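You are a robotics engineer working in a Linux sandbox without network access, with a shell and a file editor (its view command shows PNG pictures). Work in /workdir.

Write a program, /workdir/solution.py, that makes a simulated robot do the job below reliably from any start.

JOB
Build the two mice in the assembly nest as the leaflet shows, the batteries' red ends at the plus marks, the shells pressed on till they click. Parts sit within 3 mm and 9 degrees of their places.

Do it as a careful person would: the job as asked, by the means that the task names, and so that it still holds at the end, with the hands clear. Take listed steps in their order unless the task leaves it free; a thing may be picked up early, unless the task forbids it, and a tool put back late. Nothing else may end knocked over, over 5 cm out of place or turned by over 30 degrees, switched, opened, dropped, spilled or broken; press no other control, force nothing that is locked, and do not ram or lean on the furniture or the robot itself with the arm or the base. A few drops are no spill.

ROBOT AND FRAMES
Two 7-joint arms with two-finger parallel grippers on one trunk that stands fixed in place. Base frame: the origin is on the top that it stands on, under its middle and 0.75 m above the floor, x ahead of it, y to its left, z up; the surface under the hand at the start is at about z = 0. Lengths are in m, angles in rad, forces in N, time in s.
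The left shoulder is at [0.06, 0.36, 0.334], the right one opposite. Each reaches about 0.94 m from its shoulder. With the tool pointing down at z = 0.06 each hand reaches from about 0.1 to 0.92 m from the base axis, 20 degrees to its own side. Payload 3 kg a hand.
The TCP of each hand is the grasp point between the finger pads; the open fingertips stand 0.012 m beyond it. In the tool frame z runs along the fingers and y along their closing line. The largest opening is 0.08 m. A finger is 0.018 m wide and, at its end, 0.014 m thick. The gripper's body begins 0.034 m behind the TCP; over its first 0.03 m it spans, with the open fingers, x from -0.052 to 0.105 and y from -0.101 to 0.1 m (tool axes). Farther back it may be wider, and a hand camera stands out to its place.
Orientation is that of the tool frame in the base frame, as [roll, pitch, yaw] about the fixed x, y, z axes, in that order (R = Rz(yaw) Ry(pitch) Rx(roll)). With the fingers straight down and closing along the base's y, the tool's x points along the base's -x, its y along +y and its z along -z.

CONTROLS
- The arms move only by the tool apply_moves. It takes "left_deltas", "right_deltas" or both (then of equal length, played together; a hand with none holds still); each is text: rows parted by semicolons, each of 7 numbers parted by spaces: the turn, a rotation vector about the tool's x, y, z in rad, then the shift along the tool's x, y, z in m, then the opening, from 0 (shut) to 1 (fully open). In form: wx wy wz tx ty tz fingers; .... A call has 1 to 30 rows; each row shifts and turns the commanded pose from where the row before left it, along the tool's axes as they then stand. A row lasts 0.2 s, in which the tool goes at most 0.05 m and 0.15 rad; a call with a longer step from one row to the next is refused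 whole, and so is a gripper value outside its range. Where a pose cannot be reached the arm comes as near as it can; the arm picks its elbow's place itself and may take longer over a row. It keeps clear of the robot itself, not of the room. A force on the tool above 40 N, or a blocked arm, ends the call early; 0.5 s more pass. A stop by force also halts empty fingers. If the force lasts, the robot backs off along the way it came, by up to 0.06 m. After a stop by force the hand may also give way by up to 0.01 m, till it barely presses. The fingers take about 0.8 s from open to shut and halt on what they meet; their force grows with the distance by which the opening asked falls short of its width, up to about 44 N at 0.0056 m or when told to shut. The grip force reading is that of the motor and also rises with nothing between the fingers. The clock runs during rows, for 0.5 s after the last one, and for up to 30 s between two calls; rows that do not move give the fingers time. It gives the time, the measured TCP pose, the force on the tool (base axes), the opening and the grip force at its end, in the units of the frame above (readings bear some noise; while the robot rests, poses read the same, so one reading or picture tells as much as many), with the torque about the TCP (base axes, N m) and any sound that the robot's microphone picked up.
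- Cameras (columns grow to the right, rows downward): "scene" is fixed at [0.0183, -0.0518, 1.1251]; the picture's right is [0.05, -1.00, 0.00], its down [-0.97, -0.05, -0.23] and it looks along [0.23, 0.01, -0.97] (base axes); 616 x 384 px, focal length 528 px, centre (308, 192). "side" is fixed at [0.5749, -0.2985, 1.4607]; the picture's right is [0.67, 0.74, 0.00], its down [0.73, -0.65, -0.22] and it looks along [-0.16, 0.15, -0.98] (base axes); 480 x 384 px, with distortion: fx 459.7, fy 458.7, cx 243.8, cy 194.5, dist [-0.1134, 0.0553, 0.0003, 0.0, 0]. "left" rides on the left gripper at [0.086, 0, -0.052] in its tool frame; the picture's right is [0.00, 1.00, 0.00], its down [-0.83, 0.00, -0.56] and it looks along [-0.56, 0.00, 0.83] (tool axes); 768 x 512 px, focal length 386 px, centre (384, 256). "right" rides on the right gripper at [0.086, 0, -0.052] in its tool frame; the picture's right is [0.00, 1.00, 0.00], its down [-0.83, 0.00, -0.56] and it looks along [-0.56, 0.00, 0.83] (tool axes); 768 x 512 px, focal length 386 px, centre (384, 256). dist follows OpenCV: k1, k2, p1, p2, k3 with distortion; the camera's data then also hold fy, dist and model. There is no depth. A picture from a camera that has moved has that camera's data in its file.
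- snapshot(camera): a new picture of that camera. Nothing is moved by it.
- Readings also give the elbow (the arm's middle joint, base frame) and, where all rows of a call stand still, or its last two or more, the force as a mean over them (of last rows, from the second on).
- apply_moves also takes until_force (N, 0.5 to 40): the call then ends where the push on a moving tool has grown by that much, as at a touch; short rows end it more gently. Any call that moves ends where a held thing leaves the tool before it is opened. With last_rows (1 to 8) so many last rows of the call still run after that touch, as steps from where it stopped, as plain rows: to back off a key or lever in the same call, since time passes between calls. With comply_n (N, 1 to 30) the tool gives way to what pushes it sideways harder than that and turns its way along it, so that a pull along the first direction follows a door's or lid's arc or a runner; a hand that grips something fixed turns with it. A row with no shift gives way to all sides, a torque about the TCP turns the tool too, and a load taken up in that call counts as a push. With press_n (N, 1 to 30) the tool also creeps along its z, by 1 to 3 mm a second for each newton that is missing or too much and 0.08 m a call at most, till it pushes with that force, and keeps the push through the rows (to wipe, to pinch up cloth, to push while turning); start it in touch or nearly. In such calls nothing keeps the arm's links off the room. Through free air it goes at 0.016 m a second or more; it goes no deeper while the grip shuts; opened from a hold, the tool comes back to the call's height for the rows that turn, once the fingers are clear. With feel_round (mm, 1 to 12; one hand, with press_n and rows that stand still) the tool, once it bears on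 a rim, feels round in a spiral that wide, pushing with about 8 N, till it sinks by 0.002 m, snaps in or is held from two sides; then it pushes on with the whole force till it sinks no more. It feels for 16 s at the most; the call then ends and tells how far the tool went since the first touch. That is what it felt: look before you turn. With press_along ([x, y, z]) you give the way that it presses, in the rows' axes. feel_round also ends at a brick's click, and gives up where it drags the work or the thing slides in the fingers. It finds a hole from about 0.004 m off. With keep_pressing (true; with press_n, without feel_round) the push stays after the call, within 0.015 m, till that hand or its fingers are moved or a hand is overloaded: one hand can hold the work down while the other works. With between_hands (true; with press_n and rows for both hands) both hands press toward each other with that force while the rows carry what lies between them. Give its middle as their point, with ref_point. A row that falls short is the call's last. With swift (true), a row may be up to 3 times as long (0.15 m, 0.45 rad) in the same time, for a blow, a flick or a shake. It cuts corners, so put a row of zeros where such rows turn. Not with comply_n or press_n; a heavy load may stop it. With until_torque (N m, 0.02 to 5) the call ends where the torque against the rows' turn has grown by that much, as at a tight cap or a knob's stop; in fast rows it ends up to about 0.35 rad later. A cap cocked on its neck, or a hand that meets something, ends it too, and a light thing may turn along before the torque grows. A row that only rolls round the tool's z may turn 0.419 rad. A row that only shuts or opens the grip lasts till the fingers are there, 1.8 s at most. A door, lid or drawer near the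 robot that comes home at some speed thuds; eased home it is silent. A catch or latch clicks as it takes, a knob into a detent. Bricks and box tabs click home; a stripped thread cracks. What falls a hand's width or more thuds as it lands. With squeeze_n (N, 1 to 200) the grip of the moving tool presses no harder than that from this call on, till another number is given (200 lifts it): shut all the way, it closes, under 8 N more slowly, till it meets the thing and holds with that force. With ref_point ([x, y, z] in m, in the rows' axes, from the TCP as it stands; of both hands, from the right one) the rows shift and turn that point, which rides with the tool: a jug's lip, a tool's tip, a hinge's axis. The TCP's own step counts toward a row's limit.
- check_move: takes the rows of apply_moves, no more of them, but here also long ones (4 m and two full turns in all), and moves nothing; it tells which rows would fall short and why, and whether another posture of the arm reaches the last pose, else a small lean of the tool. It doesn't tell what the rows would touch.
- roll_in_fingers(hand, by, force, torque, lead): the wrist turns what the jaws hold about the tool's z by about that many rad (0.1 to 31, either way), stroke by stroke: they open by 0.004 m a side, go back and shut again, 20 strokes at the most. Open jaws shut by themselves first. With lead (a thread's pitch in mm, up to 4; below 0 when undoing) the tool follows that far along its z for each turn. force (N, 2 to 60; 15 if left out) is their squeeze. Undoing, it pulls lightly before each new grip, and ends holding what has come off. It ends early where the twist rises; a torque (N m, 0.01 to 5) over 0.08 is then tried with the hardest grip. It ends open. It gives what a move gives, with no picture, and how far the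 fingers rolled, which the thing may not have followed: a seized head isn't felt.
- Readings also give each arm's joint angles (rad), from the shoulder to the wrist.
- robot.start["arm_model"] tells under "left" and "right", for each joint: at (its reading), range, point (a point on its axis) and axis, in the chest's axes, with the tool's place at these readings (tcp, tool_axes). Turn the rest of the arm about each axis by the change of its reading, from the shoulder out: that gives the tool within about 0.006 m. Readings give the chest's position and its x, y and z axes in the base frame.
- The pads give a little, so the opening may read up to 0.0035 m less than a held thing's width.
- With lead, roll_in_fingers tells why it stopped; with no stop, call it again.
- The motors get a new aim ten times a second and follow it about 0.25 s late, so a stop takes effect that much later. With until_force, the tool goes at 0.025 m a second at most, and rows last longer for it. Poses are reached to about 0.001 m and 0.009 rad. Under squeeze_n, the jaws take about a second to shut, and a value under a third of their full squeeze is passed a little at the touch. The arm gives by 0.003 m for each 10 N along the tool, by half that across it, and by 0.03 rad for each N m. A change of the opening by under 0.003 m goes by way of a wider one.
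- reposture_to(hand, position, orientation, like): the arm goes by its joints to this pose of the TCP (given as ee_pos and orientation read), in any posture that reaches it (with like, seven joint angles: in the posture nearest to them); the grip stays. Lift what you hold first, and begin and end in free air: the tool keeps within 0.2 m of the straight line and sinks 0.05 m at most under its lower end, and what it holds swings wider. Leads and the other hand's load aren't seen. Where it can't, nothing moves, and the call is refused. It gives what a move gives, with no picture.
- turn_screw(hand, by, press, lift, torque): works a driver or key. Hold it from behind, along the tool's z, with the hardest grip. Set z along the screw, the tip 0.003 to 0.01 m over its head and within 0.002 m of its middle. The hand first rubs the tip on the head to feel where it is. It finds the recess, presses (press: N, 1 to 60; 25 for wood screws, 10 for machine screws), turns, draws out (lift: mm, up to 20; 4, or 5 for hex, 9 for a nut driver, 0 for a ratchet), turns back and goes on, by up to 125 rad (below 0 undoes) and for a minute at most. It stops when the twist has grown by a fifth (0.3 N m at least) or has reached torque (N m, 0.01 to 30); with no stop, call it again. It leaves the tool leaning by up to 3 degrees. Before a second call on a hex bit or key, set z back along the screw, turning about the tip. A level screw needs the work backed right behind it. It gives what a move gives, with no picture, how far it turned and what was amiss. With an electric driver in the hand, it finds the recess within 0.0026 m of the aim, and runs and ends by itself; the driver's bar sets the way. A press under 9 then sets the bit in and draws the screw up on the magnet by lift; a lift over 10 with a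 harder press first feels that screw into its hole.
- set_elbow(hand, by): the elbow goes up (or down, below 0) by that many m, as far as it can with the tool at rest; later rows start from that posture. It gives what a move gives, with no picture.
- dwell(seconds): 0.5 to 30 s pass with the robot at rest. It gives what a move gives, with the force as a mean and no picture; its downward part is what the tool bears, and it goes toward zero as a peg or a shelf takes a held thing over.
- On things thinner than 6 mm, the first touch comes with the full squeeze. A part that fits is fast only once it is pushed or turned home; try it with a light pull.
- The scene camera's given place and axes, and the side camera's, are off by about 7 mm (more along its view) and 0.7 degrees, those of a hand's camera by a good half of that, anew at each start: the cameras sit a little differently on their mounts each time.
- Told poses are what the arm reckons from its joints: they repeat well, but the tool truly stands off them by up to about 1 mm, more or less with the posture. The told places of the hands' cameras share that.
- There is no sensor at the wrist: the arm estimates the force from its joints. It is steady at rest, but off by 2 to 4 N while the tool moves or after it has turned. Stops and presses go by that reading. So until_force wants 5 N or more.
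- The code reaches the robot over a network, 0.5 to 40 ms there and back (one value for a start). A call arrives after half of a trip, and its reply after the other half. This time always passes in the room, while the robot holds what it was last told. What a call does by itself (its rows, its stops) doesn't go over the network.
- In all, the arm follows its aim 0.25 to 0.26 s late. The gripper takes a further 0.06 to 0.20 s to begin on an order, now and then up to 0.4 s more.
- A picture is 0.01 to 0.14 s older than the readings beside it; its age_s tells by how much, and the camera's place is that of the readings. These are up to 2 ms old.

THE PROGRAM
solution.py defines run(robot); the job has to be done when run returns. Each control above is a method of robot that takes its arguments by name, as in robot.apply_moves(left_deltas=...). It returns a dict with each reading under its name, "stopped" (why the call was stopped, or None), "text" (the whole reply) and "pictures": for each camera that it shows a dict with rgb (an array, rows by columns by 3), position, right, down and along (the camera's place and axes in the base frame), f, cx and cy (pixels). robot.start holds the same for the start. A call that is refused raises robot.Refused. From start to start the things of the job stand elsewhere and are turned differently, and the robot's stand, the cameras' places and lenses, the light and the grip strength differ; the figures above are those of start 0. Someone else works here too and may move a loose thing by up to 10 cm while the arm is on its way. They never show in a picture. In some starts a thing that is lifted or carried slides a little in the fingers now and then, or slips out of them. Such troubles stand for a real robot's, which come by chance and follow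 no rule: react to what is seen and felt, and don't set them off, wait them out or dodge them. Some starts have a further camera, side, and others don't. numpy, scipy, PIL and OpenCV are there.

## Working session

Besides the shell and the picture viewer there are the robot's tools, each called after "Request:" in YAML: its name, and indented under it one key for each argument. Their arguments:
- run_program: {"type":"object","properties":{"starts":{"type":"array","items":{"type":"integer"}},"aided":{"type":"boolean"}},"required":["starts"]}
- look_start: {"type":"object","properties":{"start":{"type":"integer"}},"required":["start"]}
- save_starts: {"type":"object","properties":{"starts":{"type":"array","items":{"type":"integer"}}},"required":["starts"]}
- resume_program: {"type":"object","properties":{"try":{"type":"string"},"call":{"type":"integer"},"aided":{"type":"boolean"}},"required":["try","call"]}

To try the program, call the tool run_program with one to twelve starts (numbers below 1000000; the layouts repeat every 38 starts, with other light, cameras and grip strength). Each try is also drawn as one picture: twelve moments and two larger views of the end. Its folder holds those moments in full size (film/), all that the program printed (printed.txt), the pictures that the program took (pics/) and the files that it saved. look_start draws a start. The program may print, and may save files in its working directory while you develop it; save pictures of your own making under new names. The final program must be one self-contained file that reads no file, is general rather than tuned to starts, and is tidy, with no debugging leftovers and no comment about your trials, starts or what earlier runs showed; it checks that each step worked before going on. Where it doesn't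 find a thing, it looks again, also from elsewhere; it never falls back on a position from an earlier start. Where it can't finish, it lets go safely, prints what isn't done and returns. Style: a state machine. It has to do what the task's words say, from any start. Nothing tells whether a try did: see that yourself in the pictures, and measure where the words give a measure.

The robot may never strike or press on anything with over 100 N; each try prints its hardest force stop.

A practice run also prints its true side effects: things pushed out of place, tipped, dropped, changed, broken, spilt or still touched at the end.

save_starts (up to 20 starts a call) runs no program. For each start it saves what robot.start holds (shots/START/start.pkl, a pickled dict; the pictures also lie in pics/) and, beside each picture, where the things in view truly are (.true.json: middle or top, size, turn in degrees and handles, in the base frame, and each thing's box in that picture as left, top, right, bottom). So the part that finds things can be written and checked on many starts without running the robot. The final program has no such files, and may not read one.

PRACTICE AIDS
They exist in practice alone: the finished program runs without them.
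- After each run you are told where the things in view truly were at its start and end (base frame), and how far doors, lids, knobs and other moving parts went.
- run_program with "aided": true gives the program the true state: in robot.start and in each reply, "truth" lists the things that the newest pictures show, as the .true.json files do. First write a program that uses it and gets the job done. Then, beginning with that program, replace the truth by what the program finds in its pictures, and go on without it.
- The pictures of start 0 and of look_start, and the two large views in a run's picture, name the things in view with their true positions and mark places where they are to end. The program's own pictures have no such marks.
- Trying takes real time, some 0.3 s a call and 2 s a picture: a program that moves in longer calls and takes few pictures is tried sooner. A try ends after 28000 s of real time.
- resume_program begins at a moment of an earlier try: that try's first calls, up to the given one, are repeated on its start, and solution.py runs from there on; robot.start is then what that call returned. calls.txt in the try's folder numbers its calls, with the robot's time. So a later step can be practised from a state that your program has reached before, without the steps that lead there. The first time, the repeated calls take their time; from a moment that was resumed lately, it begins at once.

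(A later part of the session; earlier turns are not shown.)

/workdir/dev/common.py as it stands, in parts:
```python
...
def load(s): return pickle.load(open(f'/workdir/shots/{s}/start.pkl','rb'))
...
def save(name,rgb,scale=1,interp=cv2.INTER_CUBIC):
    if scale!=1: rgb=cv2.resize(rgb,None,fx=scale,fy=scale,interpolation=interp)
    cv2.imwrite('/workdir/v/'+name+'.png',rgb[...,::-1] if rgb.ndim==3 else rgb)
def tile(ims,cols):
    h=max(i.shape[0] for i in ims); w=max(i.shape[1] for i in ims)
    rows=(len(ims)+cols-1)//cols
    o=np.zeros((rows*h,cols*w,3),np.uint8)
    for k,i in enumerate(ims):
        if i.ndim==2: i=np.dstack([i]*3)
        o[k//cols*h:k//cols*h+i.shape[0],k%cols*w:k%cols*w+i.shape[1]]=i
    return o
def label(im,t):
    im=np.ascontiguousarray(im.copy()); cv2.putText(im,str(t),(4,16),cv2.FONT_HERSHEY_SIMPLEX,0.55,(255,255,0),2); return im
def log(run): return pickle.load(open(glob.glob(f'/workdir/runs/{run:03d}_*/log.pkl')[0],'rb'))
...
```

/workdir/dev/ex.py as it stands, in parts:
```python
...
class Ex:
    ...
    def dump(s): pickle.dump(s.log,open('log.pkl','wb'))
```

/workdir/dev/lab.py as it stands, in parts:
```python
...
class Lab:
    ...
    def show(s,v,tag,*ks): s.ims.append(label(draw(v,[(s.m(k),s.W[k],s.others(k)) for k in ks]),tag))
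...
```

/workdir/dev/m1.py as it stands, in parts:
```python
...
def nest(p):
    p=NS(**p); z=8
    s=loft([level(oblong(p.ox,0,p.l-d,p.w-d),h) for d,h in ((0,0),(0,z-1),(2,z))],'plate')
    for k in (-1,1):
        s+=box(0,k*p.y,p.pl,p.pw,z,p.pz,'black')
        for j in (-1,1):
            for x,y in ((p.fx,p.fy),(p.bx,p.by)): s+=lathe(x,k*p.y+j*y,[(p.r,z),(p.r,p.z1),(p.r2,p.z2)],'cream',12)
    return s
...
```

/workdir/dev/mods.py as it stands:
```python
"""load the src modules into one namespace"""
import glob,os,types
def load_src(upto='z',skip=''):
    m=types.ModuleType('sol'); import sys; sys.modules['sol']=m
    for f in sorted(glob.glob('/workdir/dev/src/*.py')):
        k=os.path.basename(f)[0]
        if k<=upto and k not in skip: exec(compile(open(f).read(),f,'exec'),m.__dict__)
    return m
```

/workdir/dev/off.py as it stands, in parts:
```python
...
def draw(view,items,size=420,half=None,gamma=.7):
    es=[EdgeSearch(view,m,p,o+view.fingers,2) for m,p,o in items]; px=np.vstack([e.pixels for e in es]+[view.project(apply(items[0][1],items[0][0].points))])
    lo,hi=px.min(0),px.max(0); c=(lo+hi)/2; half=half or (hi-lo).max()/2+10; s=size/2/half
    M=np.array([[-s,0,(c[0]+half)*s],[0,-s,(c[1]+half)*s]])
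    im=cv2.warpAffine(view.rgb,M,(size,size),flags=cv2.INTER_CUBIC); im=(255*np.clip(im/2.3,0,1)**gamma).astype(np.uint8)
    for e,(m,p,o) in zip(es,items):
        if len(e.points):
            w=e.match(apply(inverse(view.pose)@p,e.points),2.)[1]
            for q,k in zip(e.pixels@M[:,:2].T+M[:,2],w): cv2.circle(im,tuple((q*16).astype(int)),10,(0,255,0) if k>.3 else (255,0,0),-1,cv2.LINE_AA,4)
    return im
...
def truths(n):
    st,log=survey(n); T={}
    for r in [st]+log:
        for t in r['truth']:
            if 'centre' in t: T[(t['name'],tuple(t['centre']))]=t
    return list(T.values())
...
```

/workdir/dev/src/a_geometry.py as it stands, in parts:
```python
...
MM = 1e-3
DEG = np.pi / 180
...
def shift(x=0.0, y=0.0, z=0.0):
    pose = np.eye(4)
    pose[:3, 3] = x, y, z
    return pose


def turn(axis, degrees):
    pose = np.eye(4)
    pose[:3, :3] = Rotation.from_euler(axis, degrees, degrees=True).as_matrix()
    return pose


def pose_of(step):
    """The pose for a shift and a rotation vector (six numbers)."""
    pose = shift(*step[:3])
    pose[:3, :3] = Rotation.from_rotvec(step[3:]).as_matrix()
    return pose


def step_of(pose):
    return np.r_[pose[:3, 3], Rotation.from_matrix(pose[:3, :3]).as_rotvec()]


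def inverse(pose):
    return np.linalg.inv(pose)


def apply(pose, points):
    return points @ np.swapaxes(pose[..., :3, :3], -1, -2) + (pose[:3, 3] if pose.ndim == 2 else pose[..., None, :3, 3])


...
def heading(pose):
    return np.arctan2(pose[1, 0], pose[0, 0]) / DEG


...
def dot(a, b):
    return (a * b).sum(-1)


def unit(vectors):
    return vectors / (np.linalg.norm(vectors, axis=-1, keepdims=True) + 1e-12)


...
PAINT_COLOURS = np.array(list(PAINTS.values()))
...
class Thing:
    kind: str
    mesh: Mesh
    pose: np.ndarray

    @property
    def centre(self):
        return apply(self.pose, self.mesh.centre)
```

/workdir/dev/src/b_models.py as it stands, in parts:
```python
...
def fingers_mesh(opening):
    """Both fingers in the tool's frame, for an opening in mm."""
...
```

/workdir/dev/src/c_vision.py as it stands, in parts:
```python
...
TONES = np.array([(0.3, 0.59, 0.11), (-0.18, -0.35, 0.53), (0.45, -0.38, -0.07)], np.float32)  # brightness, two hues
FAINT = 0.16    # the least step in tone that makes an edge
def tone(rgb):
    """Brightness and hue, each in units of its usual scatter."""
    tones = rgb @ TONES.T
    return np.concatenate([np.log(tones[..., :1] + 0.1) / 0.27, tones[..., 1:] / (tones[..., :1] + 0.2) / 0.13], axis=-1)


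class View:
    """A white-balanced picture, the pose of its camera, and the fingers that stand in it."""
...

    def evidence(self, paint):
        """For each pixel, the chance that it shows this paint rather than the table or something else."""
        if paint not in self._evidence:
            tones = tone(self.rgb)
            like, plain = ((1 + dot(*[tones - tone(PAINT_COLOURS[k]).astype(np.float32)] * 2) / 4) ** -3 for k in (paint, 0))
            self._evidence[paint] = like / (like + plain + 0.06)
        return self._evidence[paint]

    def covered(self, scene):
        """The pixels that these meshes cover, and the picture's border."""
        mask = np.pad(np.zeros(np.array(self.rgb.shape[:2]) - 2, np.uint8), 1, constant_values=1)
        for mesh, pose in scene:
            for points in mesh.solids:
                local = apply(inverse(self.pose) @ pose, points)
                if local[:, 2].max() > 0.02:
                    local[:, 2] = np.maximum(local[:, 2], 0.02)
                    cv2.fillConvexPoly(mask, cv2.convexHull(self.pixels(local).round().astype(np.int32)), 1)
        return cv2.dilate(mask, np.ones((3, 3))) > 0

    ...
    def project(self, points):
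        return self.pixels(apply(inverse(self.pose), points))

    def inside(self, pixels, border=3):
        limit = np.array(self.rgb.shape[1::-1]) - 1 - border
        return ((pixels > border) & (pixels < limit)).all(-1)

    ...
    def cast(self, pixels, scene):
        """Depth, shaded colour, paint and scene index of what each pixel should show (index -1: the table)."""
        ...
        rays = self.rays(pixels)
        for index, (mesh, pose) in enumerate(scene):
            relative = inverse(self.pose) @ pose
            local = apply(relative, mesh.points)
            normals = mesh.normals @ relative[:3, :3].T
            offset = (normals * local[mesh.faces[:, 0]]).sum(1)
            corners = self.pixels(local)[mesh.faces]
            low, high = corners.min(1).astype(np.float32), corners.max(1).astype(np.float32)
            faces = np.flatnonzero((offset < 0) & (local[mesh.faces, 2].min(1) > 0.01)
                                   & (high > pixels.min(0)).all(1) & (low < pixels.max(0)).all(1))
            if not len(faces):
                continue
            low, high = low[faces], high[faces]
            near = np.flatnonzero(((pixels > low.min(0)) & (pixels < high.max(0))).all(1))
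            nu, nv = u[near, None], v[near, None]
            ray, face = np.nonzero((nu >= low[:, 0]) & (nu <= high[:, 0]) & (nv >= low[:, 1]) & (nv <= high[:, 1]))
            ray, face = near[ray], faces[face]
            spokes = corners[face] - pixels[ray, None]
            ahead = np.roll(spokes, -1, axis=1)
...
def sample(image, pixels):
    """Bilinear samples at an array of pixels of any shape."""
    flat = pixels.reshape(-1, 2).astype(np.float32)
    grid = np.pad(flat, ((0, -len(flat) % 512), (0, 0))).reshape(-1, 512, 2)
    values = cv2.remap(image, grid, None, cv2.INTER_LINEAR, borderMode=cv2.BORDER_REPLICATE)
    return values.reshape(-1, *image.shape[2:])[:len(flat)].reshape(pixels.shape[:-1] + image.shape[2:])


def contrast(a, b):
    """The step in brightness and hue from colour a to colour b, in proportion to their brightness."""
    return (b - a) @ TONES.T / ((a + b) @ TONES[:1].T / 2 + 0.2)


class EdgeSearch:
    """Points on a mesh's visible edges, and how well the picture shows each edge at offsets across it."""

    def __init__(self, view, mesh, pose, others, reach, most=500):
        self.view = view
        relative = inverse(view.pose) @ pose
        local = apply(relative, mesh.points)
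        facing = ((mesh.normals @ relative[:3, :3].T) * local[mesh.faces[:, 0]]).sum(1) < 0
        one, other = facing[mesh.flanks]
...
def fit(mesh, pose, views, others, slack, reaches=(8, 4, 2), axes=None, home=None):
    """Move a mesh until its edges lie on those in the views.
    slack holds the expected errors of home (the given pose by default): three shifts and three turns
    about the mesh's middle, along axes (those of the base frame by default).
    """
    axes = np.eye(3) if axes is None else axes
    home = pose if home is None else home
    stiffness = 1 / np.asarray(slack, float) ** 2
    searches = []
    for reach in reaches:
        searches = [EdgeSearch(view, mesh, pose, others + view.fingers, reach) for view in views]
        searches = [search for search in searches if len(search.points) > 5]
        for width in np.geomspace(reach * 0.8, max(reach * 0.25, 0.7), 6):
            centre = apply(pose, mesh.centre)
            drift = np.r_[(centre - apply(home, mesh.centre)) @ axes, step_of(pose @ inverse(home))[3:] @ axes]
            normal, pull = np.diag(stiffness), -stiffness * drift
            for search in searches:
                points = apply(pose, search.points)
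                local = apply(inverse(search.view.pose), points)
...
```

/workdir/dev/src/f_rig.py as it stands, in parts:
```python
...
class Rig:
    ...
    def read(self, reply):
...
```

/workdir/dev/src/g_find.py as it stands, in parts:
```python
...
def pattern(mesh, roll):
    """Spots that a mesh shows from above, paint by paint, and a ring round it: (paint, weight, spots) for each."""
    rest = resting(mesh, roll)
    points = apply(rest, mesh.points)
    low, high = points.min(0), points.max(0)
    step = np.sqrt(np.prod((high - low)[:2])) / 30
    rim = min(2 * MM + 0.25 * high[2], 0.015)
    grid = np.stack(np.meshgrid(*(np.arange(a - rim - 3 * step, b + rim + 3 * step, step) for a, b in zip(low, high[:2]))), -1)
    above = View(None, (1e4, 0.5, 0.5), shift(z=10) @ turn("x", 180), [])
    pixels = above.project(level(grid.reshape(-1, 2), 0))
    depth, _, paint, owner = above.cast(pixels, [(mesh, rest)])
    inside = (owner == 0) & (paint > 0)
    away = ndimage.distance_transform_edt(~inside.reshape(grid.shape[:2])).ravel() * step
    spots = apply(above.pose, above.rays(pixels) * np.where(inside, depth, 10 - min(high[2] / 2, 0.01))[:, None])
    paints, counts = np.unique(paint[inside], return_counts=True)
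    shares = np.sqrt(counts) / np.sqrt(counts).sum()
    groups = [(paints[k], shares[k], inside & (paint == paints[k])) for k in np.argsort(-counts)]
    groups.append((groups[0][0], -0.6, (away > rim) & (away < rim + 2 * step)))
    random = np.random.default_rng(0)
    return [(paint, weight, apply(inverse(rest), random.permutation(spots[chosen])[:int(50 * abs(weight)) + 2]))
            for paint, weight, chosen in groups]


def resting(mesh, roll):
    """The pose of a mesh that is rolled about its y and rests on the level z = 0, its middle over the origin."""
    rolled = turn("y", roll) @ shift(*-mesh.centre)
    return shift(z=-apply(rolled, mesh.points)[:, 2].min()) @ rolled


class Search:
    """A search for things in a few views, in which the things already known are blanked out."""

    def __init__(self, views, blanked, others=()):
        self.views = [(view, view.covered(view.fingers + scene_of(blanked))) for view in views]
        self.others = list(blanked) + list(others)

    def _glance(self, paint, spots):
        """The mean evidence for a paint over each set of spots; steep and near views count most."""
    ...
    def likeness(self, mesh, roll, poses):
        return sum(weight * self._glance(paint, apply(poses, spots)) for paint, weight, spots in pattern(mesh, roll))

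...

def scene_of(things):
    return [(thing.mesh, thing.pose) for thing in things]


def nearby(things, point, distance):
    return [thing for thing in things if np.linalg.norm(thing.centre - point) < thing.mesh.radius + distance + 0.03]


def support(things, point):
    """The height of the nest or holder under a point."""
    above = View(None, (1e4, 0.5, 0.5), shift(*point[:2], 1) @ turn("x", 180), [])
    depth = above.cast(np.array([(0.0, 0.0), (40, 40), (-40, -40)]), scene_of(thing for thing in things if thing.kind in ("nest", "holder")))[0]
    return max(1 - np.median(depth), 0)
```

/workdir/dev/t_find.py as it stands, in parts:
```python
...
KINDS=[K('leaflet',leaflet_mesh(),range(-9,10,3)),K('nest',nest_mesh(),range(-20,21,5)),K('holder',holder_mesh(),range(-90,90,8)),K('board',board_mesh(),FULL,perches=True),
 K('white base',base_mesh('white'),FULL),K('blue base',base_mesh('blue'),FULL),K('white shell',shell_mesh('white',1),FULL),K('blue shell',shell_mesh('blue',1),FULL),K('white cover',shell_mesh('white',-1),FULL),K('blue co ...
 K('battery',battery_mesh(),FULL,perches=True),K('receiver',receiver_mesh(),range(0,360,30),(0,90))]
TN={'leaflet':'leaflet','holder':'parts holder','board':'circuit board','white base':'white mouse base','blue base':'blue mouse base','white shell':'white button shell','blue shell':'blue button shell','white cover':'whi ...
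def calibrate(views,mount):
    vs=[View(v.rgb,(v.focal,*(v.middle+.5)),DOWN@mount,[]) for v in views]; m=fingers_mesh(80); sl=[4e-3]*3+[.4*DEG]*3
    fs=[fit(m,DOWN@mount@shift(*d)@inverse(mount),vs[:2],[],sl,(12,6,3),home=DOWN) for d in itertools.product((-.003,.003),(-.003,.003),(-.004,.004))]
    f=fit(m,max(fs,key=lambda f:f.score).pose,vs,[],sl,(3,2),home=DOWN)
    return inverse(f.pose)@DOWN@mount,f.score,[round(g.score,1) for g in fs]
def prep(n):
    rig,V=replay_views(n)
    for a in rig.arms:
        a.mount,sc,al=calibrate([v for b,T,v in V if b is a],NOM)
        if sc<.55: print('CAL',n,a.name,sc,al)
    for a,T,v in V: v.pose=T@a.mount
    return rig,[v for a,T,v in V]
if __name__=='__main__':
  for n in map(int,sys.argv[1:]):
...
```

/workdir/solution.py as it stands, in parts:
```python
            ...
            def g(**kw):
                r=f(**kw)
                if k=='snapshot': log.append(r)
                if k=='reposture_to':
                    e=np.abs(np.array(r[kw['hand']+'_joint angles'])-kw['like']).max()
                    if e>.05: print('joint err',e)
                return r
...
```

```bash
cd /workdir/dev; python - <<'E'
p='src/a_geometry.py'; s=open(p).read()
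s=s.replace('''    return points @ np.swapaxes(pose[..., :3, :3], -1, -2) + (pose[:3, 3] if pose.ndim == 2 else pose[..., None, :3, 3])
''','''    """Points of any shape moved by one pose, or a list of points moved by each of many poses."""
    if pose.ndim == 2:
        return (points.reshape(-1, 3) @ pose[:3, :3].T + pose[:3, 3]).reshape(points.shape)
    return points @ np.swapaxes(pose[..., :3, :3], -1, -2) + pose[..., None, :3, 3]
''')
s=s.replace('''    kind: str
    mesh: Mesh
    pose: np.ndarray
''','''    kind: str
    mesh: Mesh
    pose: np.ndarray
    score: float = 0.0      # how well the pictures last showed it
''')
open(p,'w').write(s)
p='src/c_vision.py'; s=open(p).read()
s=s.replace('''            tones = tone(self.rgb)
            like, plain = ((1 + dot(*[tones - tone(PAINT_COLOURS[k]).astype(np.float32)] * 2) / 4) ** -3 for k in (paint, 0))
            self._evidence[paint] = like / (like + plain + 0.06)
        return self._evidence[paint]
''','''            like = self._nearness(paint)
            self._evidence[paint] = like / (like + self._nearness(0) + 0.06)
        return self._evidence[paint]

    @functools.cached_property
    def _tones(self):
        return cv2.split(tone(self.rgb))

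    def _nearness(self, paint):
        spread = 1 + sum((plane - float(value)) ** 2 for plane, value in zip(self._tones, tone(PAINT_COLOURS[paint]))) / 4
        return 1 / (spread * spread * spread)
''')
open(p,'w').write(s)
p='src/g_find.py'; s=open(p).read()
a=s.index('class Search:'); b=s.index('def scene_of')
s=s[:a]+'''def likeness(view, mesh, pose, roll=0):
    """How well the colours in a view fit a mesh at a pose."""
    return sum(weight * sample(view.evidence(paint), view.project(apply(pose, spots))).mean()
               for paint, weight, spots in pattern(mesh, roll))


class Search:
    """A search for things in a few views, in which some known things are blanked out."""

    def __init__(self, views, blanked, others=()):
        self.views = [(view, view.covered(view.fingers + scene_of(blanked))) for view in views]
        self.others = list(blanked) + list(others)

    def _plan(self, paint, origin, cell, shape):
        """The evidence for a paint on a level grid; near views count most."""
        total, weight = np.full(shape, 1e-7, np.float32), np.full(shape, 1e-6, np.float32)
        x, y = (origin[k] + cell * np.arange(shape[k], dtype=np.float32) for k in (0, 1))
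        for view, covered in self.views:
            local = inverse(view.pose)[:3] @ np.array([(0, cell, 0, 0), (cell, 0, 0, 0), (*origin, 1)]).T
            lens = np.array([(view.focal, 0, view.middle[0]), (0, view.focal, view.middle[1]), (0, 0, 1)])
            free, evidence = (cv2.warpPerspective(image, lens @ local, shape[::-1], flags=cv2.INTER_LINEAR | cv2.WARP_INVERSE_MAP)
                              for image in ((~covered).astype(np.float32), view.evidence(paint)))
            ahead = local[2, 0] * np.arange(shape[1]) + local[2, 1] * np.arange(shape[0])[:, None] + local[2, 2] > 0
            place = view.pose[:3, 3].tolist()
            worth = (free > 0.99) * ahead * (0.1 / ((x[:, None] - place[0]) ** 2 + (y - place[1]) ** 2 + place[2] ** 2)) ** 5
            total, weight = total + worth * evidence, weight + worth
        return (total / weight).astype(np.float32)

    def _seeds(self, kind, roll, area, count):
        """Poses within an area (two corners) at which the colours suggest a kind of thing, best first."""
        mesh, rest = kind.mesh, resting(kind.mesh, roll)
        size = np.ptp(apply(rest, mesh.points), axis=0)[:2].min()
        cell = np.clip(size / 14, 2 * MM, 6 * MM)
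        low, border = np.array(area[0]), int((mesh.radius + 0.03) / cell)
        rows, columns = ((area[1] - low) / cell).astype(int) + 1
        shape = rows + 2 * border, columns + 2 * border
        plan = functools.cache(lambda paint, z: self._plan(paint, (*(low - border * cell), z * 2 * cell), cell, shape))
        scores = np.zeros((len(kind.yaws), rows, columns), np.float32)
        for score, yaw in zip(scores, kind.yaws):
            for paint, weight, spots in pattern(mesh, roll):
                for i, j, z in (apply(turn("z", yaw) @ rest, spots) / (cell, cell, 2 * cell)).round().astype(int) + (border, border, 0):
                    score += plan(paint, z)[i:i + rows, j:j + columns] * np.float32(weight / len(spots))
        seeds, reach, best = [], int(0.6 * size / cell) + 1, scores.max()
        while len(seeds) < count and scores.max() > max(0.12, best - 0.3):
            which, i, j = np.unravel_index(scores.argmax(), scores.shape)
            seeds.append(shift(*(low + cell * np.array([i, j]))) @ turn("z", kind.yaws[which]) @ rest)
            window = scores[:, max(i - reach, 0):i + reach + 1, max(j - reach, 0):j + reach + 1]
            window[window < scores[which, i, j] - 0.08] = 0
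            window[np.cos((np.array(kind.yaws) - kind.yaws[which]) * DEG) > 0.8] = 0
        return seeds

    def _clearest(self, mesh, roll, pose):
        """The nearest view that shows all of a thing, or else the nearest few that show some of it."""
        spots = apply(pose, np.vstack([spots for _, weight, spots in pattern(mesh, roll) if weight > 0]))
        shares = []
        for view, covered in sorted(self.views, key=lambda pair: np.linalg.norm(pair[0].pose[:3, 3] - spots.mean(0))):
            pixels = view.project(spots)
            column, row = pixels[view.inside(pixels)].astype(int).T
            shares.append(((~covered[row, column]).sum() / len(spots), view))
            if shares[-1][0] > 0.9:
                return [view]
        return [view for share, view in sorted(shares, key=lambda pair: -pair[0])[:2] if share > 0.15]

    def candidates(self, kind, area, count):
        """Things of a kind that may lie in an area, each with its score."""
        for roll in kind.rolls:
            for pose in self._seeds(kind, roll, area, count):
                centre = apply(pose, kind.mesh.centre)
                others, views = nearby(self.others, centre, kind.mesh.radius), self._clearest(kind.mesh, roll, pose)
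                if views:
                    pose = shift(z=support(others, centre)) @ pose
                    slack = (6 * MM, 6 * MM, 0.5 * MM, 0.3 * DEG, 0.3 * DEG, 10 * DEG)
                    match = fit(kind.mesh, pose, views, scene_of(others), slack, (10, 6, 3, 2))
                    score = match.score + max(likeness(view, kind.mesh, match.pose, roll) for view in views)
                    yield Thing(kind.name, kind.mesh, match.pose, score)


def overlap(a, b):
    """Whether the middle of either thing lies over the other."""
    def over(one, other):
        spot = apply(inverse(other.pose), np.r_[one.centre[:2], other.centre[2]])
        return (np.abs(spot - other.mesh.centre) < (other.mesh.high - other.mesh.low) / 2 + 2 * MM).all()
    return over(a, b) or over(b, a)


'''+s[b:]
open(p,'w').write(s)
p='t_find.py'; s=open(p).read()
a=s.index("if __name__")
s=s[:a]+'''KD={k.name:k for k in KINDS}
TIERS=(('leaflet',),('nest',),('holder',),('board',),('white base','blue base','white shell','blue shell','white cover','blue cover'),('battery',),('receiver',))
def findall(rig,views):
    known=[]; rej={}; area=((.05,-.6),(.5,.5))
    for tier in TIERS:
        sup=[t for t in known if t.kind in('nest','holder')] if KD[tier[0]].perches else []
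        s=Search(views,rig.space.fixed[2:]+[t for t in known if t not in sup],sup)
        cnt=2 if tier[0] in('leaflet','holder','board','battery','receiver') else 1
        C=[c for k in tier for c in s.candidates(KD[k],((.5,-.6),(.64,1.1)) if k=='leaflet' else area,3+2*cnt)]; got=[]
        for c in sorted(C,key=lambda c:-c.score):
            if any(overlap(c,g) for g in got): continue
            if sum(g.kind==c.kind for g in got)<cnt: got.append(c)
            else: rej.setdefault(c.kind,c.score)
        known+=got
        if tier[0]=='nest': y=got[0].pose[1,3]; area=((-.02,y-.56),(.68,y+.57))
    return known,rej
def report(n,known,rej,t):
    TR=truths(n); out=[]
    for th in known:
        c=th.centre; cand=[u for u in TR if u['name']==TN.get(th.kind)]; e=''
        if cand and not(th.kind=='leaflet' and c[1]>cand[0]['centre'][1]+.4):
            u=min(cand,key=lambda u:np.hypot(*(c[:2]-u['centre'][:2]))); d=np.hypot(*(c[:2]-u['centre'][:2]))/MM; dy=(np.degrees(np.arctan2(-th.pose[0,1],th.pose[1,1]))-90-u['yaw']+180)%360-180
            if th.kind in('holder','receiver'): dy=(dy+90)%180-90
            if d>5 or abs(dy)>10: e=' !%.0fmm %.0fdeg(%.2f,%.2f)t%d'%(d,dy,c[0],c[1],u['tilt'])
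        if e or th.score<1.05 or rej.get(th.kind,0)>th.score-.25: out.append('%s %.2f/%.2f%s'%(''.join(w[:3] for w in th.kind.split()),th.score,rej.get(th.kind,0),e))
    print(n,len(known),'%.0fs'%t,'; '.join(out),flush=True)
if __name__=='__main__':
  for n in map(int,sys.argv[1:]):
    t0=time.time(); rig,views=prep(n); known,rej=findall(rig,views); report(n,known,rej,time.time()-t0)
    pickle.dump([(t.kind,t.pose,t.score) for t in known],open(f'/workdir/survey/found{n}.pkl','wb'))
'''
open(p,'w').write(s)
E
export OMP_NUM_THREADS=1 OPENBLAS_NUM_THREADS=1; (python t_find.py 0 1 2 3 4 5 6 > /tmp/a.txt 2>&1 &  python t_find.py 7 8 9 10 11 12 > /tmp/b.txt 2>&1; wait); cat /tmp/a.txt /tmp/b.txt
```

```text
0 17 13s lea 1.10/0.31 !10mm 0deg(0.61,-0.07)t0; lea 0.79/0.31
1 15 16s lea 0.71/0.39 !111mm 1deg(0.51,0.09)t0; hol 0.73/0.45; boa 0.74/0.72 !76mm 26deg(0.34,0.04)t14; boa 0.74/0.72 !160mm 27deg(0.34,0.15)t14; blubas 1.03/0.53 !4mm 178deg(0.22,-0.01)t0; rec 1.28/1.08 !105mm 63deg(0.39,0.21)t0
2 17 11s lea 0.66/0.36; hol 0.94/0.00 !9mm -1deg(0.18,-0.22)t0; hol 0.82/0.00 !6mm -1deg(0.28,0.21)t0; boa 0.71/0.71 !144mm 19deg(0.39,-0.11)t0
3 16 12s lea 0.41/0.26 !312mm -1deg(0.62,0.36)t0; boa 0.75/0.69 !125mm -167deg(0.34,-0.02)t12
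4 16 14s lea 0.39/0.31 !296mm 2deg(0.56,0.45)t0; hol 0.84/0.00 !6mm -1deg(0.29,-0.10)t0; blucov 1.25/0.00 !11mm 93deg(0.62,-0.17)t0
CAL 5 right 0.5351686271864861 [np.float64(0.4), np.float64(0.2), np.float64(0.4), np.float64(0.2), np.float64(0.2), np.float64(0.1), np.float64(0.3), np.float64(0.3)]
5 17 13s lea 0.93/0.21 !12mm -0deg(0.62,0.15)t0; lea 0.31/0.21 !314mm -0deg(0.62,-0.17)t0; hol 0.97/0.51; hol 0.81/0.51 !6mm 1deg(0.30,-0.09)t0; boa 0.73/0.70 !149mm 76deg(0.34,0.20)t19
6 16 10s lea 1.04/0.25 !13mm -0deg(0.61,0.09)t0; lea 0.49/0.25 !311mm -1deg(0.59,-0.24)t0; hol 0.82/0.29 !6mm -0deg(0.33,-0.24)t0; blucov 0.97/0.00 !2mm -101deg(0.46,-0.23)t0; bat 0.95/0.65
CAL 7 left 0.24121150976487307 [np.float64(0.1), np.float64(0.1), np.float64(0.1), np.float64(0.2), np.float64(0.2), np.float64(0.2), np.float64(0.2), np.float64(0.2)]
7 17 13s lea 0.49/0.48; hol 0.90/0.49 !5mm -0deg(0.29,-0.11)t0; boa 0.63/0.60 !164mm -27deg(0.39,-0.30)t0; boa 0.61/0.60 !238mm -108deg(0.34,-0.42)t19; whicov 1.44/0.00 !8mm 0deg(0.45,0.04)t0; blushe 1.12/0.00 !4mm 14deg(0.55,-0.74)t0; blucov 1.03/0.00 !7mm -106deg(0.12,-0.68)t0; bat 0.99/0.50; rec 1.22/0.83 !1mm -28deg(0.13,-0.20)t0; rec 1.08/0.83 !293mm -89deg(0.42,-0.24)t0
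8 16 14s lea 1.01/0.30 !11mm -0deg(0.63,-0.01)t0; lea 0.51/0.30 !109mm 0deg(0.51,0.01)t0; hol 0.90/0.42 !7mm 1deg(0.30,-0.27)t0; bat 0.91/0.64; rec 0.76/0.75 !347mm -54deg(0.24,0.31)t0
9 17 12s lea 0.68/0.31 !14mm -5deg(0.62,0.00)t0; lea 0.46/0.31 !105mm 1deg(0.51,0.03)t0; hol 0.81/0.00; blubas 0.59/0.00 !740mm 75deg(0.46,0.60)t0; rec 0.87/0.86 !11mm 50deg(0.28,-0.11)t90
10 16 12s lea 1.08/0.39 !7mm 2deg(0.62,0.04)t0; lea 0.45/0.39 !352mm 1deg(0.55,0.38)t0; rec 0.95/0.75 !159mm 6deg(0.33,-0.08)t0
11 17 13s lea 0.51/0.44; hol 0.76/0.48 !10mm 0deg(0.28,0.15)t0; boa 0.72/0.68 !131mm 125deg(0.34,-0.11)t29; whicov 1.16/0.00 !7mm -91deg(0.61,0.31)t0; blucov 1.15/0.00 !7mm -99deg(0.54,-0.53)t0
12 17 12s lea 0.26/0.25 !320mm -8deg(0.60,-0.34)t0; boa 0.74/0.74 !264mm 26deg(0.39,0.10)t24; boa 0.74/0.74 !267mm 41deg(0.34,-0.01)t18
```

```bash
cd /workdir/dev
cat > t_show.py <<'E'
from t_find import *
ims=[]
for arg in sys.argv[1:]:
    n,kind,i=arg.split(','); n=int(n); rig,views=prep(n); F=[Thing(k,KD[k].mesh,p,s) for k,p,s in pickle.load(open(f'/workdir/survey/found{n}.pkl','rb'))]
    if i[0]=='t':
        u=[u for u in truths(n) if u['name']==TN[kind]][int(i[1])]; m=KD[kind].mesh; t=Thing(kind,m,shift(*u['centre'])@turn('z',u['yaw']+90)@shift(*-m.centre))
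    else: t=[t for t in F if t.kind==kind][int(i)]
    s=Search(views,rig.space.fixed[2:]); vs=s._clearest(t.mesh,0,t.pose)
    for v in vs[:2]: ims.append(label(draw(v,[(t.mesh,t.pose,[])],size=380,half=None if kind!='leaflet' else 400),arg))
save('a',tile(ims,4))
E
python t_show.py 0,leaflet,0 3,leaflet,t0 2,holder,0 2,holder,1 1,board,t0 1,board,t1 "6,blue cover,0" "9,blue base,t0" 10,receiver,t0 9,receiver,t1
```

```text
(no output)
```

View /workdir/v/a.png

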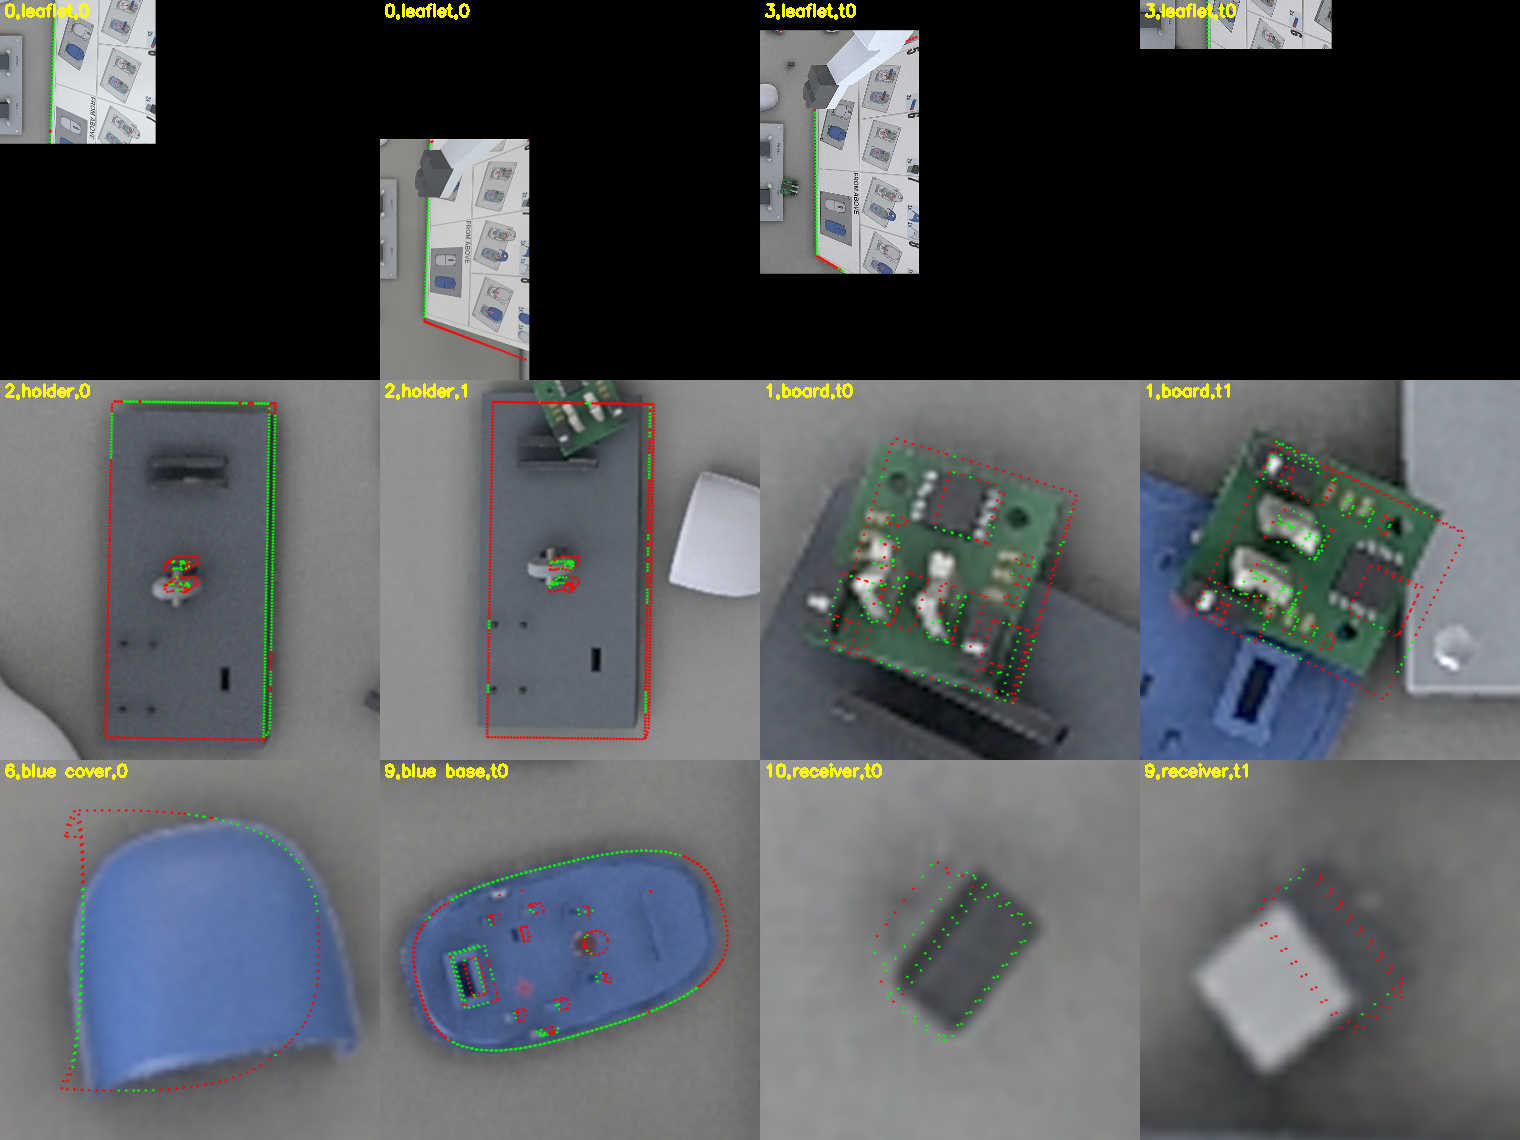

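```bash
cd /workdir/dev; python - <<'E'
p='src/c_vision.py'; s=open(p).read()
a=s.index('class EdgeSearch:')
s=s[:a]+'''class Edges:
    """Points on a mesh's visible edges, and how well the picture shows each edge at offsets across it."""

    def __init__(self, view, mesh, pose, others, reach):
        relative = inverse(view.pose) @ pose
        local = apply(relative, mesh.points)
        facing = dot(mesh.normals @ relative[:3, :3].T, local[mesh.faces[:, 0]]) < 0
        one, other = facing[mesh.flanks]
        edges = mesh.edges[((one != other) | (mesh.crease & one)) & (local[mesh.edges, 2].min(1) > 0.01)]
        span = np.diff(view.pixels(local)[edges], axis=1)[:, 0]
        length = np.linalg.norm(span, axis=1)
        ends = np.cumsum(length)
        spacing = max(1.5, length.sum() / 900)
        along = np.arange(spacing / 2, length.sum(), spacing)
        which = np.searchsorted(ends, along)
        share = 1 - (ends[which] - along) / length[which]
        spots = (local[edges[which]] * np.c_[1 - share, share][..., None]).sum(1)
        inside = view.inside(view.pixels(spots))
        spots, across = spots[inside], unit(span[which[inside]][:, ::-1] * (1, -1))
        keep, step, doubt = self._expect(view, spots, across, [(mesh, pose)] + others)
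        spots, across, step = spots[keep], across[keep], step[keep]
        self.pixels, self.points = view.pixels(spots), apply(view.pose, spots)
        self.worth = np.minimum(np.linalg.norm(step, axis=1), 0.5) * spacing
        flat = across * view.focal / spots[:, 2:]
        self.slopes = np.c_[flat, -dot(flat, spots[:, :2]) / spots[:, 2]] @ view.pose[:3, :3].T  # pixels across per metre
        self.offsets, self.strength = self._scan(view, across, step, doubt[keep], reach)

    @staticmethod
    def _expect(view, spots, across, scene):
        """Which spots are in sight, the step in tone across each, and how much a reversed step should count."""
        probes = view.pixels(spots) + np.array([0, -0.9, 0.9])[:, None, None] * across
        depth, colour, paint, owner = (values.reshape(3, len(spots), *values.shape[1:])
                                       for values in view.cast(probes.reshape(-1, 2), scene))
        step, doubt = contrast(colour[1], colour[2]), np.where(paint[1] == paint[2], 0.6, 0.15)
        faint = np.linalg.norm(step, axis=1) < FAINT
        step[faint], doubt[faint] = (FAINT, 0, 0), 1
        outline = (owner[1] != owner[2]) | (np.abs(np.minimum(depth[1], 9) - np.minimum(depth[2], 9)) > 3 * MM)
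        own = ((owner[1:] == 0) & (paint[1:] > 0)).any(0)
        return (depth[0] > spots[:, 2] - 0.4 * MM) & own & (outline | ~faint), step, doubt

    def _scan(self, view, across, step, doubt, reach):
        """Cameras blur hue more than brightness, so steps in hue are taken over a longer stretch."""
        offsets = np.arange(-reach - 3, reach + 3.1, 0.5)
        lines = self.pixels[:, None] + offsets[:, None] * across[:, None]
        sideways = 0.7 * across[:, None, ::-1] * (1, -1)
        profile = (sample(view.rgb, lines + sideways) + sample(view.rgb, lines - sideways)) / 2 @ TONES.T
        at = {k: profile[:, 5 + k:len(offsets) - 5 + k] for k in range(-5, 6)}
        seen = (at[5] + at[3] - at[-3] - at[-5]) * 0.55
        seen[..., 0] = (at[2] + at[1] - at[-1] - at[-2])[..., 0] * 0.6
        score = dot(seen, unit(step)[:, None])
        trust = np.where(score > 0, 1, doubt[:, None]) * np.abs(score / (np.linalg.norm(seen, axis=-1) + 1e-6)) ** 3
        before, here, after = np.abs([score[:, :-2], score[:, 1:-1], score[:, 2:]])
        peak = (here > before) & (here >= after)
        size = here / (at[0][:, 1:-1, 0] + 0.2) / (0.45 * np.linalg.norm(step, axis=1)[:, None])
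        return (offsets[6:-6] + peak * 0.25 * (before - after) / np.minimum(before + after - 2 * here, -1e-9),
                peak * trust[:, 1:-1] * np.minimum(size, 1) ** 2)


def nearest_edges(offsets, strength, moved_by, width):
    """For edge points moved by so many pixels: the way to the best edge in the picture, and its weight."""
    errors = offsets - moved_by[:, None]
    weights = strength / (1 + (errors / width) ** 2) ** 2
    best = np.arange(len(errors)), weights.argmax(1)
    return errors[best], weights[best]


def best_step(rows, strength, worth, stiffness, drift, reach):
    """The step that lays most edge points on edges, out of many random ones; rows turn a step into pixels."""
    width = max(reach / 5, 0.8)
    shifts = np.arange(-int(4 * width), int(4 * width) + 1)
    soft = ndimage.grey_dilation(np.log(strength + 1e-6), structure=-np.log(1 + (shifts[None] / 2 / width) ** 2), mode="nearest")
    soft = np.pad(np.exp(soft) * worth[:, None] * width / 8, ((0, 0), (1, 1))).astype(np.float32)
    scatter = np.linalg.cholesky(np.linalg.inv(np.diag(stiffness) + rows.T @ rows / len(rows) / (reach / 2.5) ** 2)).T
    random, best = np.random.default_rng(0), np.zeros((1, 6))
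    for scale in (1, 0.5, 0.3, 0.15):
        steps = np.vstack([best, random.choice(best, 40 * reach) + scale * random.normal(size=(40 * reach, 6)) @ scatter])
        cells = np.clip((steps @ rows.T + reach) * 2 + 1.5, 0, soft.shape[1] - 1).astype(int)
        gain = soft[np.arange(len(rows)), cells].sum(1) - (steps + drift) ** 2 @ stiffness / 2
        best = steps[np.argsort(-gain)[:10]]
    return best[0]


def fit(mesh, pose, views, others, slack, reaches=(8, 3, 2), axes=np.eye(3), home=None):
    """Move a mesh until its edges lie on those in the views; gives its pose and the share of its edges that show.

    slack holds the expected errors of home (the given pose by default): three shifts in mm and three turns
    in degrees about the mesh's middle, along the axes. Each round looks so many pixels to either side.
    """
    home = pose if home is None else home
    stiffness = 1 / (np.array(slack) * np.repeat([MM, DEG], 3)) ** 2
    for reach in reaches:
        found = [Edges(view, mesh, pose, others + view.fingers, reach) for view in views]
        points, slopes, worth, offsets, strength = (np.concatenate([getattr(edges, name) for edges in found])
                                                    for name in ("points", "slopes", "worth", "offsets", "strength"))
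        if len(points) < 10:
            return pose, 0.0
        centre = apply(pose, mesh.centre)
        rows = np.c_[slopes @ axes, np.cross(points - centre, slopes) @ axes]
        drift = np.r_[(centre - apply(home, mesh.centre)) @ axes, step_of(pose @ inverse(home))[3:] @ axes]
        step = best_step(rows, strength, worth, stiffness, drift, reach) if reach > 2 else np.zeros(6)
        for width in np.array([2, 1.4, 1, 1]) * max(reach / 5, 0.8):
            errors, weights = nearest_edges(offsets, strength, rows @ step, width)
            weights *= worth / 4 / width
            normal = np.diag(stiffness) + rows.T @ (rows * weights[:, None])
            step = step + np.linalg.solve(normal, rows.T @ (weights * errors) - stiffness * (drift + step))
        pose = shift(*centre) @ pose_of((step.reshape(2, 3) @ axes.T).ravel()) @ shift(*-centre) @ pose
    return pose, nearest_edges(offsets, strength, rows @ step, 2.0)[1] @ worth / worth.sum()
'''
s=s.replace('''            faces = np.flatnonzero((offset < 0) & (local[mesh.faces, 2].min(1) > 0.01)
                                   & (high > pixels.min(0)).all(1) & (low < pixels.max(0)).all(1))
''','''            faces = np.flatnonzero((offset < 0) & (local[mesh.faces, 2].min(1) > 0.01)
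                                   & (high > pixels.min(0, initial=1e9)).all(1) & (low < pixels.max(0, initial=-1e9)).all(1))
''')
s=s.replace('''    grid = np.pad(flat, ((0, -len(flat) % 512), (0, 0)))''','''    grid = np.pad(flat, ((0, 512 - len(flat) % 512), (0, 0)))''')
open(p,'w').write(s)
p='src/g_find.py'; s=open(p).read()
s=s.replace('''    groups = [(paints[k], shares[k], inside & (paint == paints[k])) for k in np.argsort(-counts)]
''','''    telling = counts * np.linalg.norm(tone(PAINT_COLOURS[paints]) - tone(PAINT_COLOURS[0]), axis=1) ** 2
    groups = [(paints[k], shares[k], inside & (paint == paints[k])) for k in np.argsort(-telling)]
''')
s=s.replace('''    """Spots that a mesh shows from above, paint by paint, and a ring round it: (paint, weight, spots) for each."""''','''    """Spots that a mesh shows from above, as (paint, weight, spots): the most telling paint first, a ring round it last."""''')
s=s.replace('''    return sum(weight * sample(view.evidence(paint), view.project(apply(pose, spots))).mean()
               for paint, weight, spots in pattern(mesh, roll))
''','''    means = [sample(view.evidence(paint), view.project(apply(pose, spots))).mean() for paint, _, spots in pattern(mesh, roll)]
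    return weigh(means, mesh, roll)


def weigh(means, mesh, roll):
    """One score from the evidence for each part of a pattern; without its most telling paint it is nothing."""
    return np.minimum(2 * means[0], 1) * sum(mean * np.float32(weight) for mean, (_, weight, _) in zip(means, pattern(mesh, roll)))
''')
a=s.index("        scores = np.zeros((len(kind.yaws)"); b=s.index("    def _clearest")
s=s[:a]+'''
        def mean(paint, spots):
            cells = (spots / (cell, cell, 2 * cell)).round().astype(int) + (border, border, 0)
            return sum(plan(paint, z)[i:i + rows, j:j + columns] for i, j, z in cells) / len(cells)

        turned = [turn("z", yaw) @ rest for yaw in kind.yaws]
        scores = np.array([weigh([mean(paint, apply(pose, spots)) for paint, _, spots in pattern(mesh, roll)], mesh, roll)
                           for pose in turned])
        seeds, reach, least = [], int(0.7 * size / cell) + 1, max(0.12, 0.45 * scores.max())
        for _ in range(count):
            _, i, j = np.unravel_index(scores.argmax(), scores.shape)
            if scores[:, i, j].max() < least:
                break
            window = scores[:, max(i - reach, 0):i + reach + 1, max(j - reach, 0):j + reach + 1]
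            enough = 0.75 * window.max()
            while window.max() > enough:
                which, k, m = np.unravel_index(window.argmax(), window.shape)
                seeds.append(shift(*(low + cell * np.array([max(i - reach, 0) + k, max(j - reach, 0) + m]))) @ turned[which])
                window[np.cos((np.array(kind.yaws) - kind.yaws[which]) * DEG) > 0.6] = 0
            window[:] = 0
        return seeds

'''+s[b:]
s=s.replace('''                    slack = (6 * MM, 6 * MM, 0.5 * MM, 0.3 * DEG, 0.3 * DEG, 10 * DEG)
                    match = fit(kind.mesh, pose, views, scene_of(others), slack, (10, 6, 3, 2))
                    score = match.score + max(likeness(view, kind.mesh, match.pose, roll) for view in views)
                    yield Thing(kind.name, kind.mesh, match.pose, score)
''','''                    reach = int(np.clip(kind.mesh.radius / 0.006, 5, 18))
                    tilt = 12 if kind.name == "board" else 0.3
                    pose, score = fit(kind.mesh, pose, views, scene_of(others), (8, 8, 0.5, tilt, tilt, 10), (reach, 4, 2))
                    yield Thing(kind.name, kind.mesh, pose, score + max(likeness(view, kind.mesh, pose, roll) for view in views))
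''')
open(p,'w').write(s)
p='off.py'; s=open(p).read()
s=s.replace("EdgeSearch(","Edges(").replace("w=e.match(apply(inverse(view.pose)@p,e.points),2.)[1]","w=nearest_edges(e.offsets,e.strength,np.zeros(len(e.points)),2.)[1]")
open(p,'w').write(s)
p='t_find.py'; s=open(p).read()
a=s.index("def calibrate"); b=s.index("def prep")
s=s[:a]+'''def calibrate(views,mount):
    vs=[View(v.rgb,(v.focal,*(v.middle+.5)),DOWN@mount,[]) for v in views]; m=fingers_mesh(80); sl=(4,4,4,.4,.4,.4)
    fs=[fit(m,DOWN@mount@shift(*d)@inverse(mount),vs[:2],[],sl,(24,8,3),home=DOWN) for d in [(0,0,0)]+list(np.vstack([np.eye(3),-np.eye(3)])*.006)]
    pose,score=fit(m,max(fs,key=lambda f:f[1])[0],vs,[],sl,(3,2),home=DOWN)
    return inverse(pose)@DOWN@mount,score,np.array([g[1] for g in fs])
'''+s[b:]
s=s.replace("if sc<.55: print('CAL',n,a.name,sc,al)","if sc<.55 or (al>.5).sum()<3: print('CAL',n,a.name,'%.2f'%sc,al)").replace("3+2*cnt","1+cnt+(k=='receiver')").replace("            if any(overlap","            if c.score<.6 or any(overlap")
open(p,'w').write(s)
E
cat > both.sh <<'E'
#!/bin/bash
# usage: both.sh script args... : runs halves in parallel
export OMP_NUM_THREADS=1 OPENBLAS_NUM_THREADS=1; s=$1; shift; A=("$@"); h=$(( (${#A[@]}+1)/2 ))
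python $s "${A[@]:0:$h}" > /tmp/a.txt 2>&1 & python $s "${A[@]:$h}" > /tmp/b.txt 2>&1; wait; cat /tmp/a.txt /tmp/b.txt
E
chmod +x both.sh; ./both.sh t_find.py $(seq 0 12)
```

```text
0 16 12s 
1 14 12s lea 0.71/0.00 !111mm 1deg(0.51,0.09)t0; hol 0.73/0.00; boa 0.74/0.71 !159mm 26deg(0.34,0.15)t14; boa 0.72/0.71 !123mm -154deg(0.39,0.04)t14; rec 1.28/1.01 !105mm 63deg(0.39,0.21)t0
2 16 12s hol 0.94/0.00 !9mm -1deg(0.18,-0.22)t0; hol 0.80/0.00 !7mm -1deg(0.28,0.22)t0; boa 0.71/0.62 !251mm 19deg(0.39,-0.00)t0; bat 0.95/0.00
3 16 12s boa 0.75/0.72 !125mm -166deg(0.34,-0.02)t12
4 16 13s hol 0.84/0.00 !6mm -1deg(0.29,-0.10)t0; blucov 1.25/0.00 !11mm 93deg(0.62,-0.17)t0
5 16 10s hol 0.97/0.00; hol 0.81/0.00 !6mm -0deg(0.30,-0.09)t0; boa 0.71/0.66 !149mm 77deg(0.34,0.20)t19
6 15 9s hol 0.87/0.67 !6mm -0deg(0.33,-0.24)t0; bat 0.93/0.65
CAL 7 left 0.70 [0.71 0.71 0.26 0.25 0.11 0.14 0.25]
7 16 12s hol 0.90/0.00 !5mm -0deg(0.29,-0.11)t0; boa 0.66/0.61 !145mm 153deg(0.34,-0.30)t0; boa 0.64/0.61 !241mm -108deg(0.34,-0.42)t19; blushe 1.12/0.00 !4mm 14deg(0.55,-0.74)t0; blucov 1.09/0.00 !6mm 13deg(0.12,-0.68)t0; bat 0.98/0.00
8 15 11s hol 0.90/0.00 !7mm 1deg(0.30,-0.27)t0; bat 0.91/0.00; rec 1.11/0.90 !133mm -41deg(0.39,-0.13)t0
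9 15 12s hol 0.80/0.00; rec 0.85/0.85 !13mm -39deg(0.29,-0.11)t90
CAL 10 left 0.73 [0.2  0.11 0.74 0.09 0.14 0.1  0.74]
10 16 12s 
11 16 12s hol 0.78/0.00 !6mm 0deg(0.28,0.16)t0; boa 0.66/0.64 !131mm 124deg(0.34,-0.11)t29
12 16 10s boa 0.74/0.68 !267mm 41deg(0.34,-0.01)t18; boa 0.73/0.68 !315mm -139deg(0.39,-0.01)t18
```

```bash
cd /workdir/dev; python - <<'E'
p='src/c_vision.py'; s=open(p).read()
a=s.index("    def evidence("); b=s.index("    def covered(")
s=s[:a]+'''    def evidence(self, paint):
        """For each pixel, the chance that it shows this paint rather than a clearly different one."""
        if paint not in self._evidence:
            tones = tone(PAINT_COLOURS)
            rivals = [0] + [k for k in map(PAINT_NAMES.index, ("black", "white", "blue")) if np.linalg.norm(tones[k] - tones[paint]) > 1.3]
            self._evidence[paint] = self._nearness(paint) / (sum(map(self._nearness, [paint] + rivals)) + 0.03)
        return self._evidence[paint]

    @functools.cached_property
    def _tones(self):
        return cv2.split(tone(self.rgb))

    def _nearness(self, paint):
        spread = 1 + sum((plane - float(value)) ** 2 for plane, value in zip(self._tones, tone(PAINT_COLOURS[paint]))) / 4
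        return 1 / (spread * spread * spread)

'''+s[b:]
s=s.replace("(tones[..., :1] + 0.2) / 0.13]","(tones[..., :1] + 0.2) / 0.11]")
open(p,'w').write(s)
E
cat > t_a.py <<'E'
from t_find import *
rig,views=prep(2); s=Search(views,rig.space.fixed[2:]); k=KD['holder']
for p in s._seeds(k,0,((-.02,-.6),(.68,.5)),2):
    vs=s._clearest(k.mesh,0,p); print(p[:3,3]/MM,heading(p),len(vs))
    for r in ((16,),(16,4),(16,4,2)):
        q,sc=fit(k.mesh,p,vs,[],(8,8,.5,.3,.3,10),r); print('  ',q[:3,3]/MM,heading(q),sc)
    e=Edges(vs[0],k.mesh,p,[],16); print(len(e.worth),e.worth.mean(),e.strength.max(1).mean())
print([ (u['centre'],u['yaw']) for u in truths(2) if 'holder' in u['name'] or 'wheel' in u['name']])
E
python t_a.py
```

```text
[271.43 211.43   0.  ] -2.0 1
   [277.35 217.81   0.05] -0.46795472833692986 0.2919436253124241
   [277.29 218.36   0.01] -0.5648526686855223 0.30585059997592634
   [277.29 218.43   0.01] -0.5751983692387815 0.30051991062567074
565 0.5736689212604418 0.5797055290066596
[ 185.71 -228.57    0.  ] -2.0 1
   [ 183.02 -222.34    0.06] -0.5741631602728396 0.45456014351902485
   [ 182.87 -221.98    0.  ] -0.5018364091461363 0.44821881082428017
   [ 182.88 -221.97    0.  ] -0.5102431081522354 0.4448201241087822
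583 0.5804404996024872 0.6927679958812522
[([0.271, 0.216, 0.026], -90.0), ([0.183, -0.231, 0.026], -90.0), ([0.182, -0.231, 0.014], -90.0), ([0.271, 0.216, 0.014], -90.0)]
```

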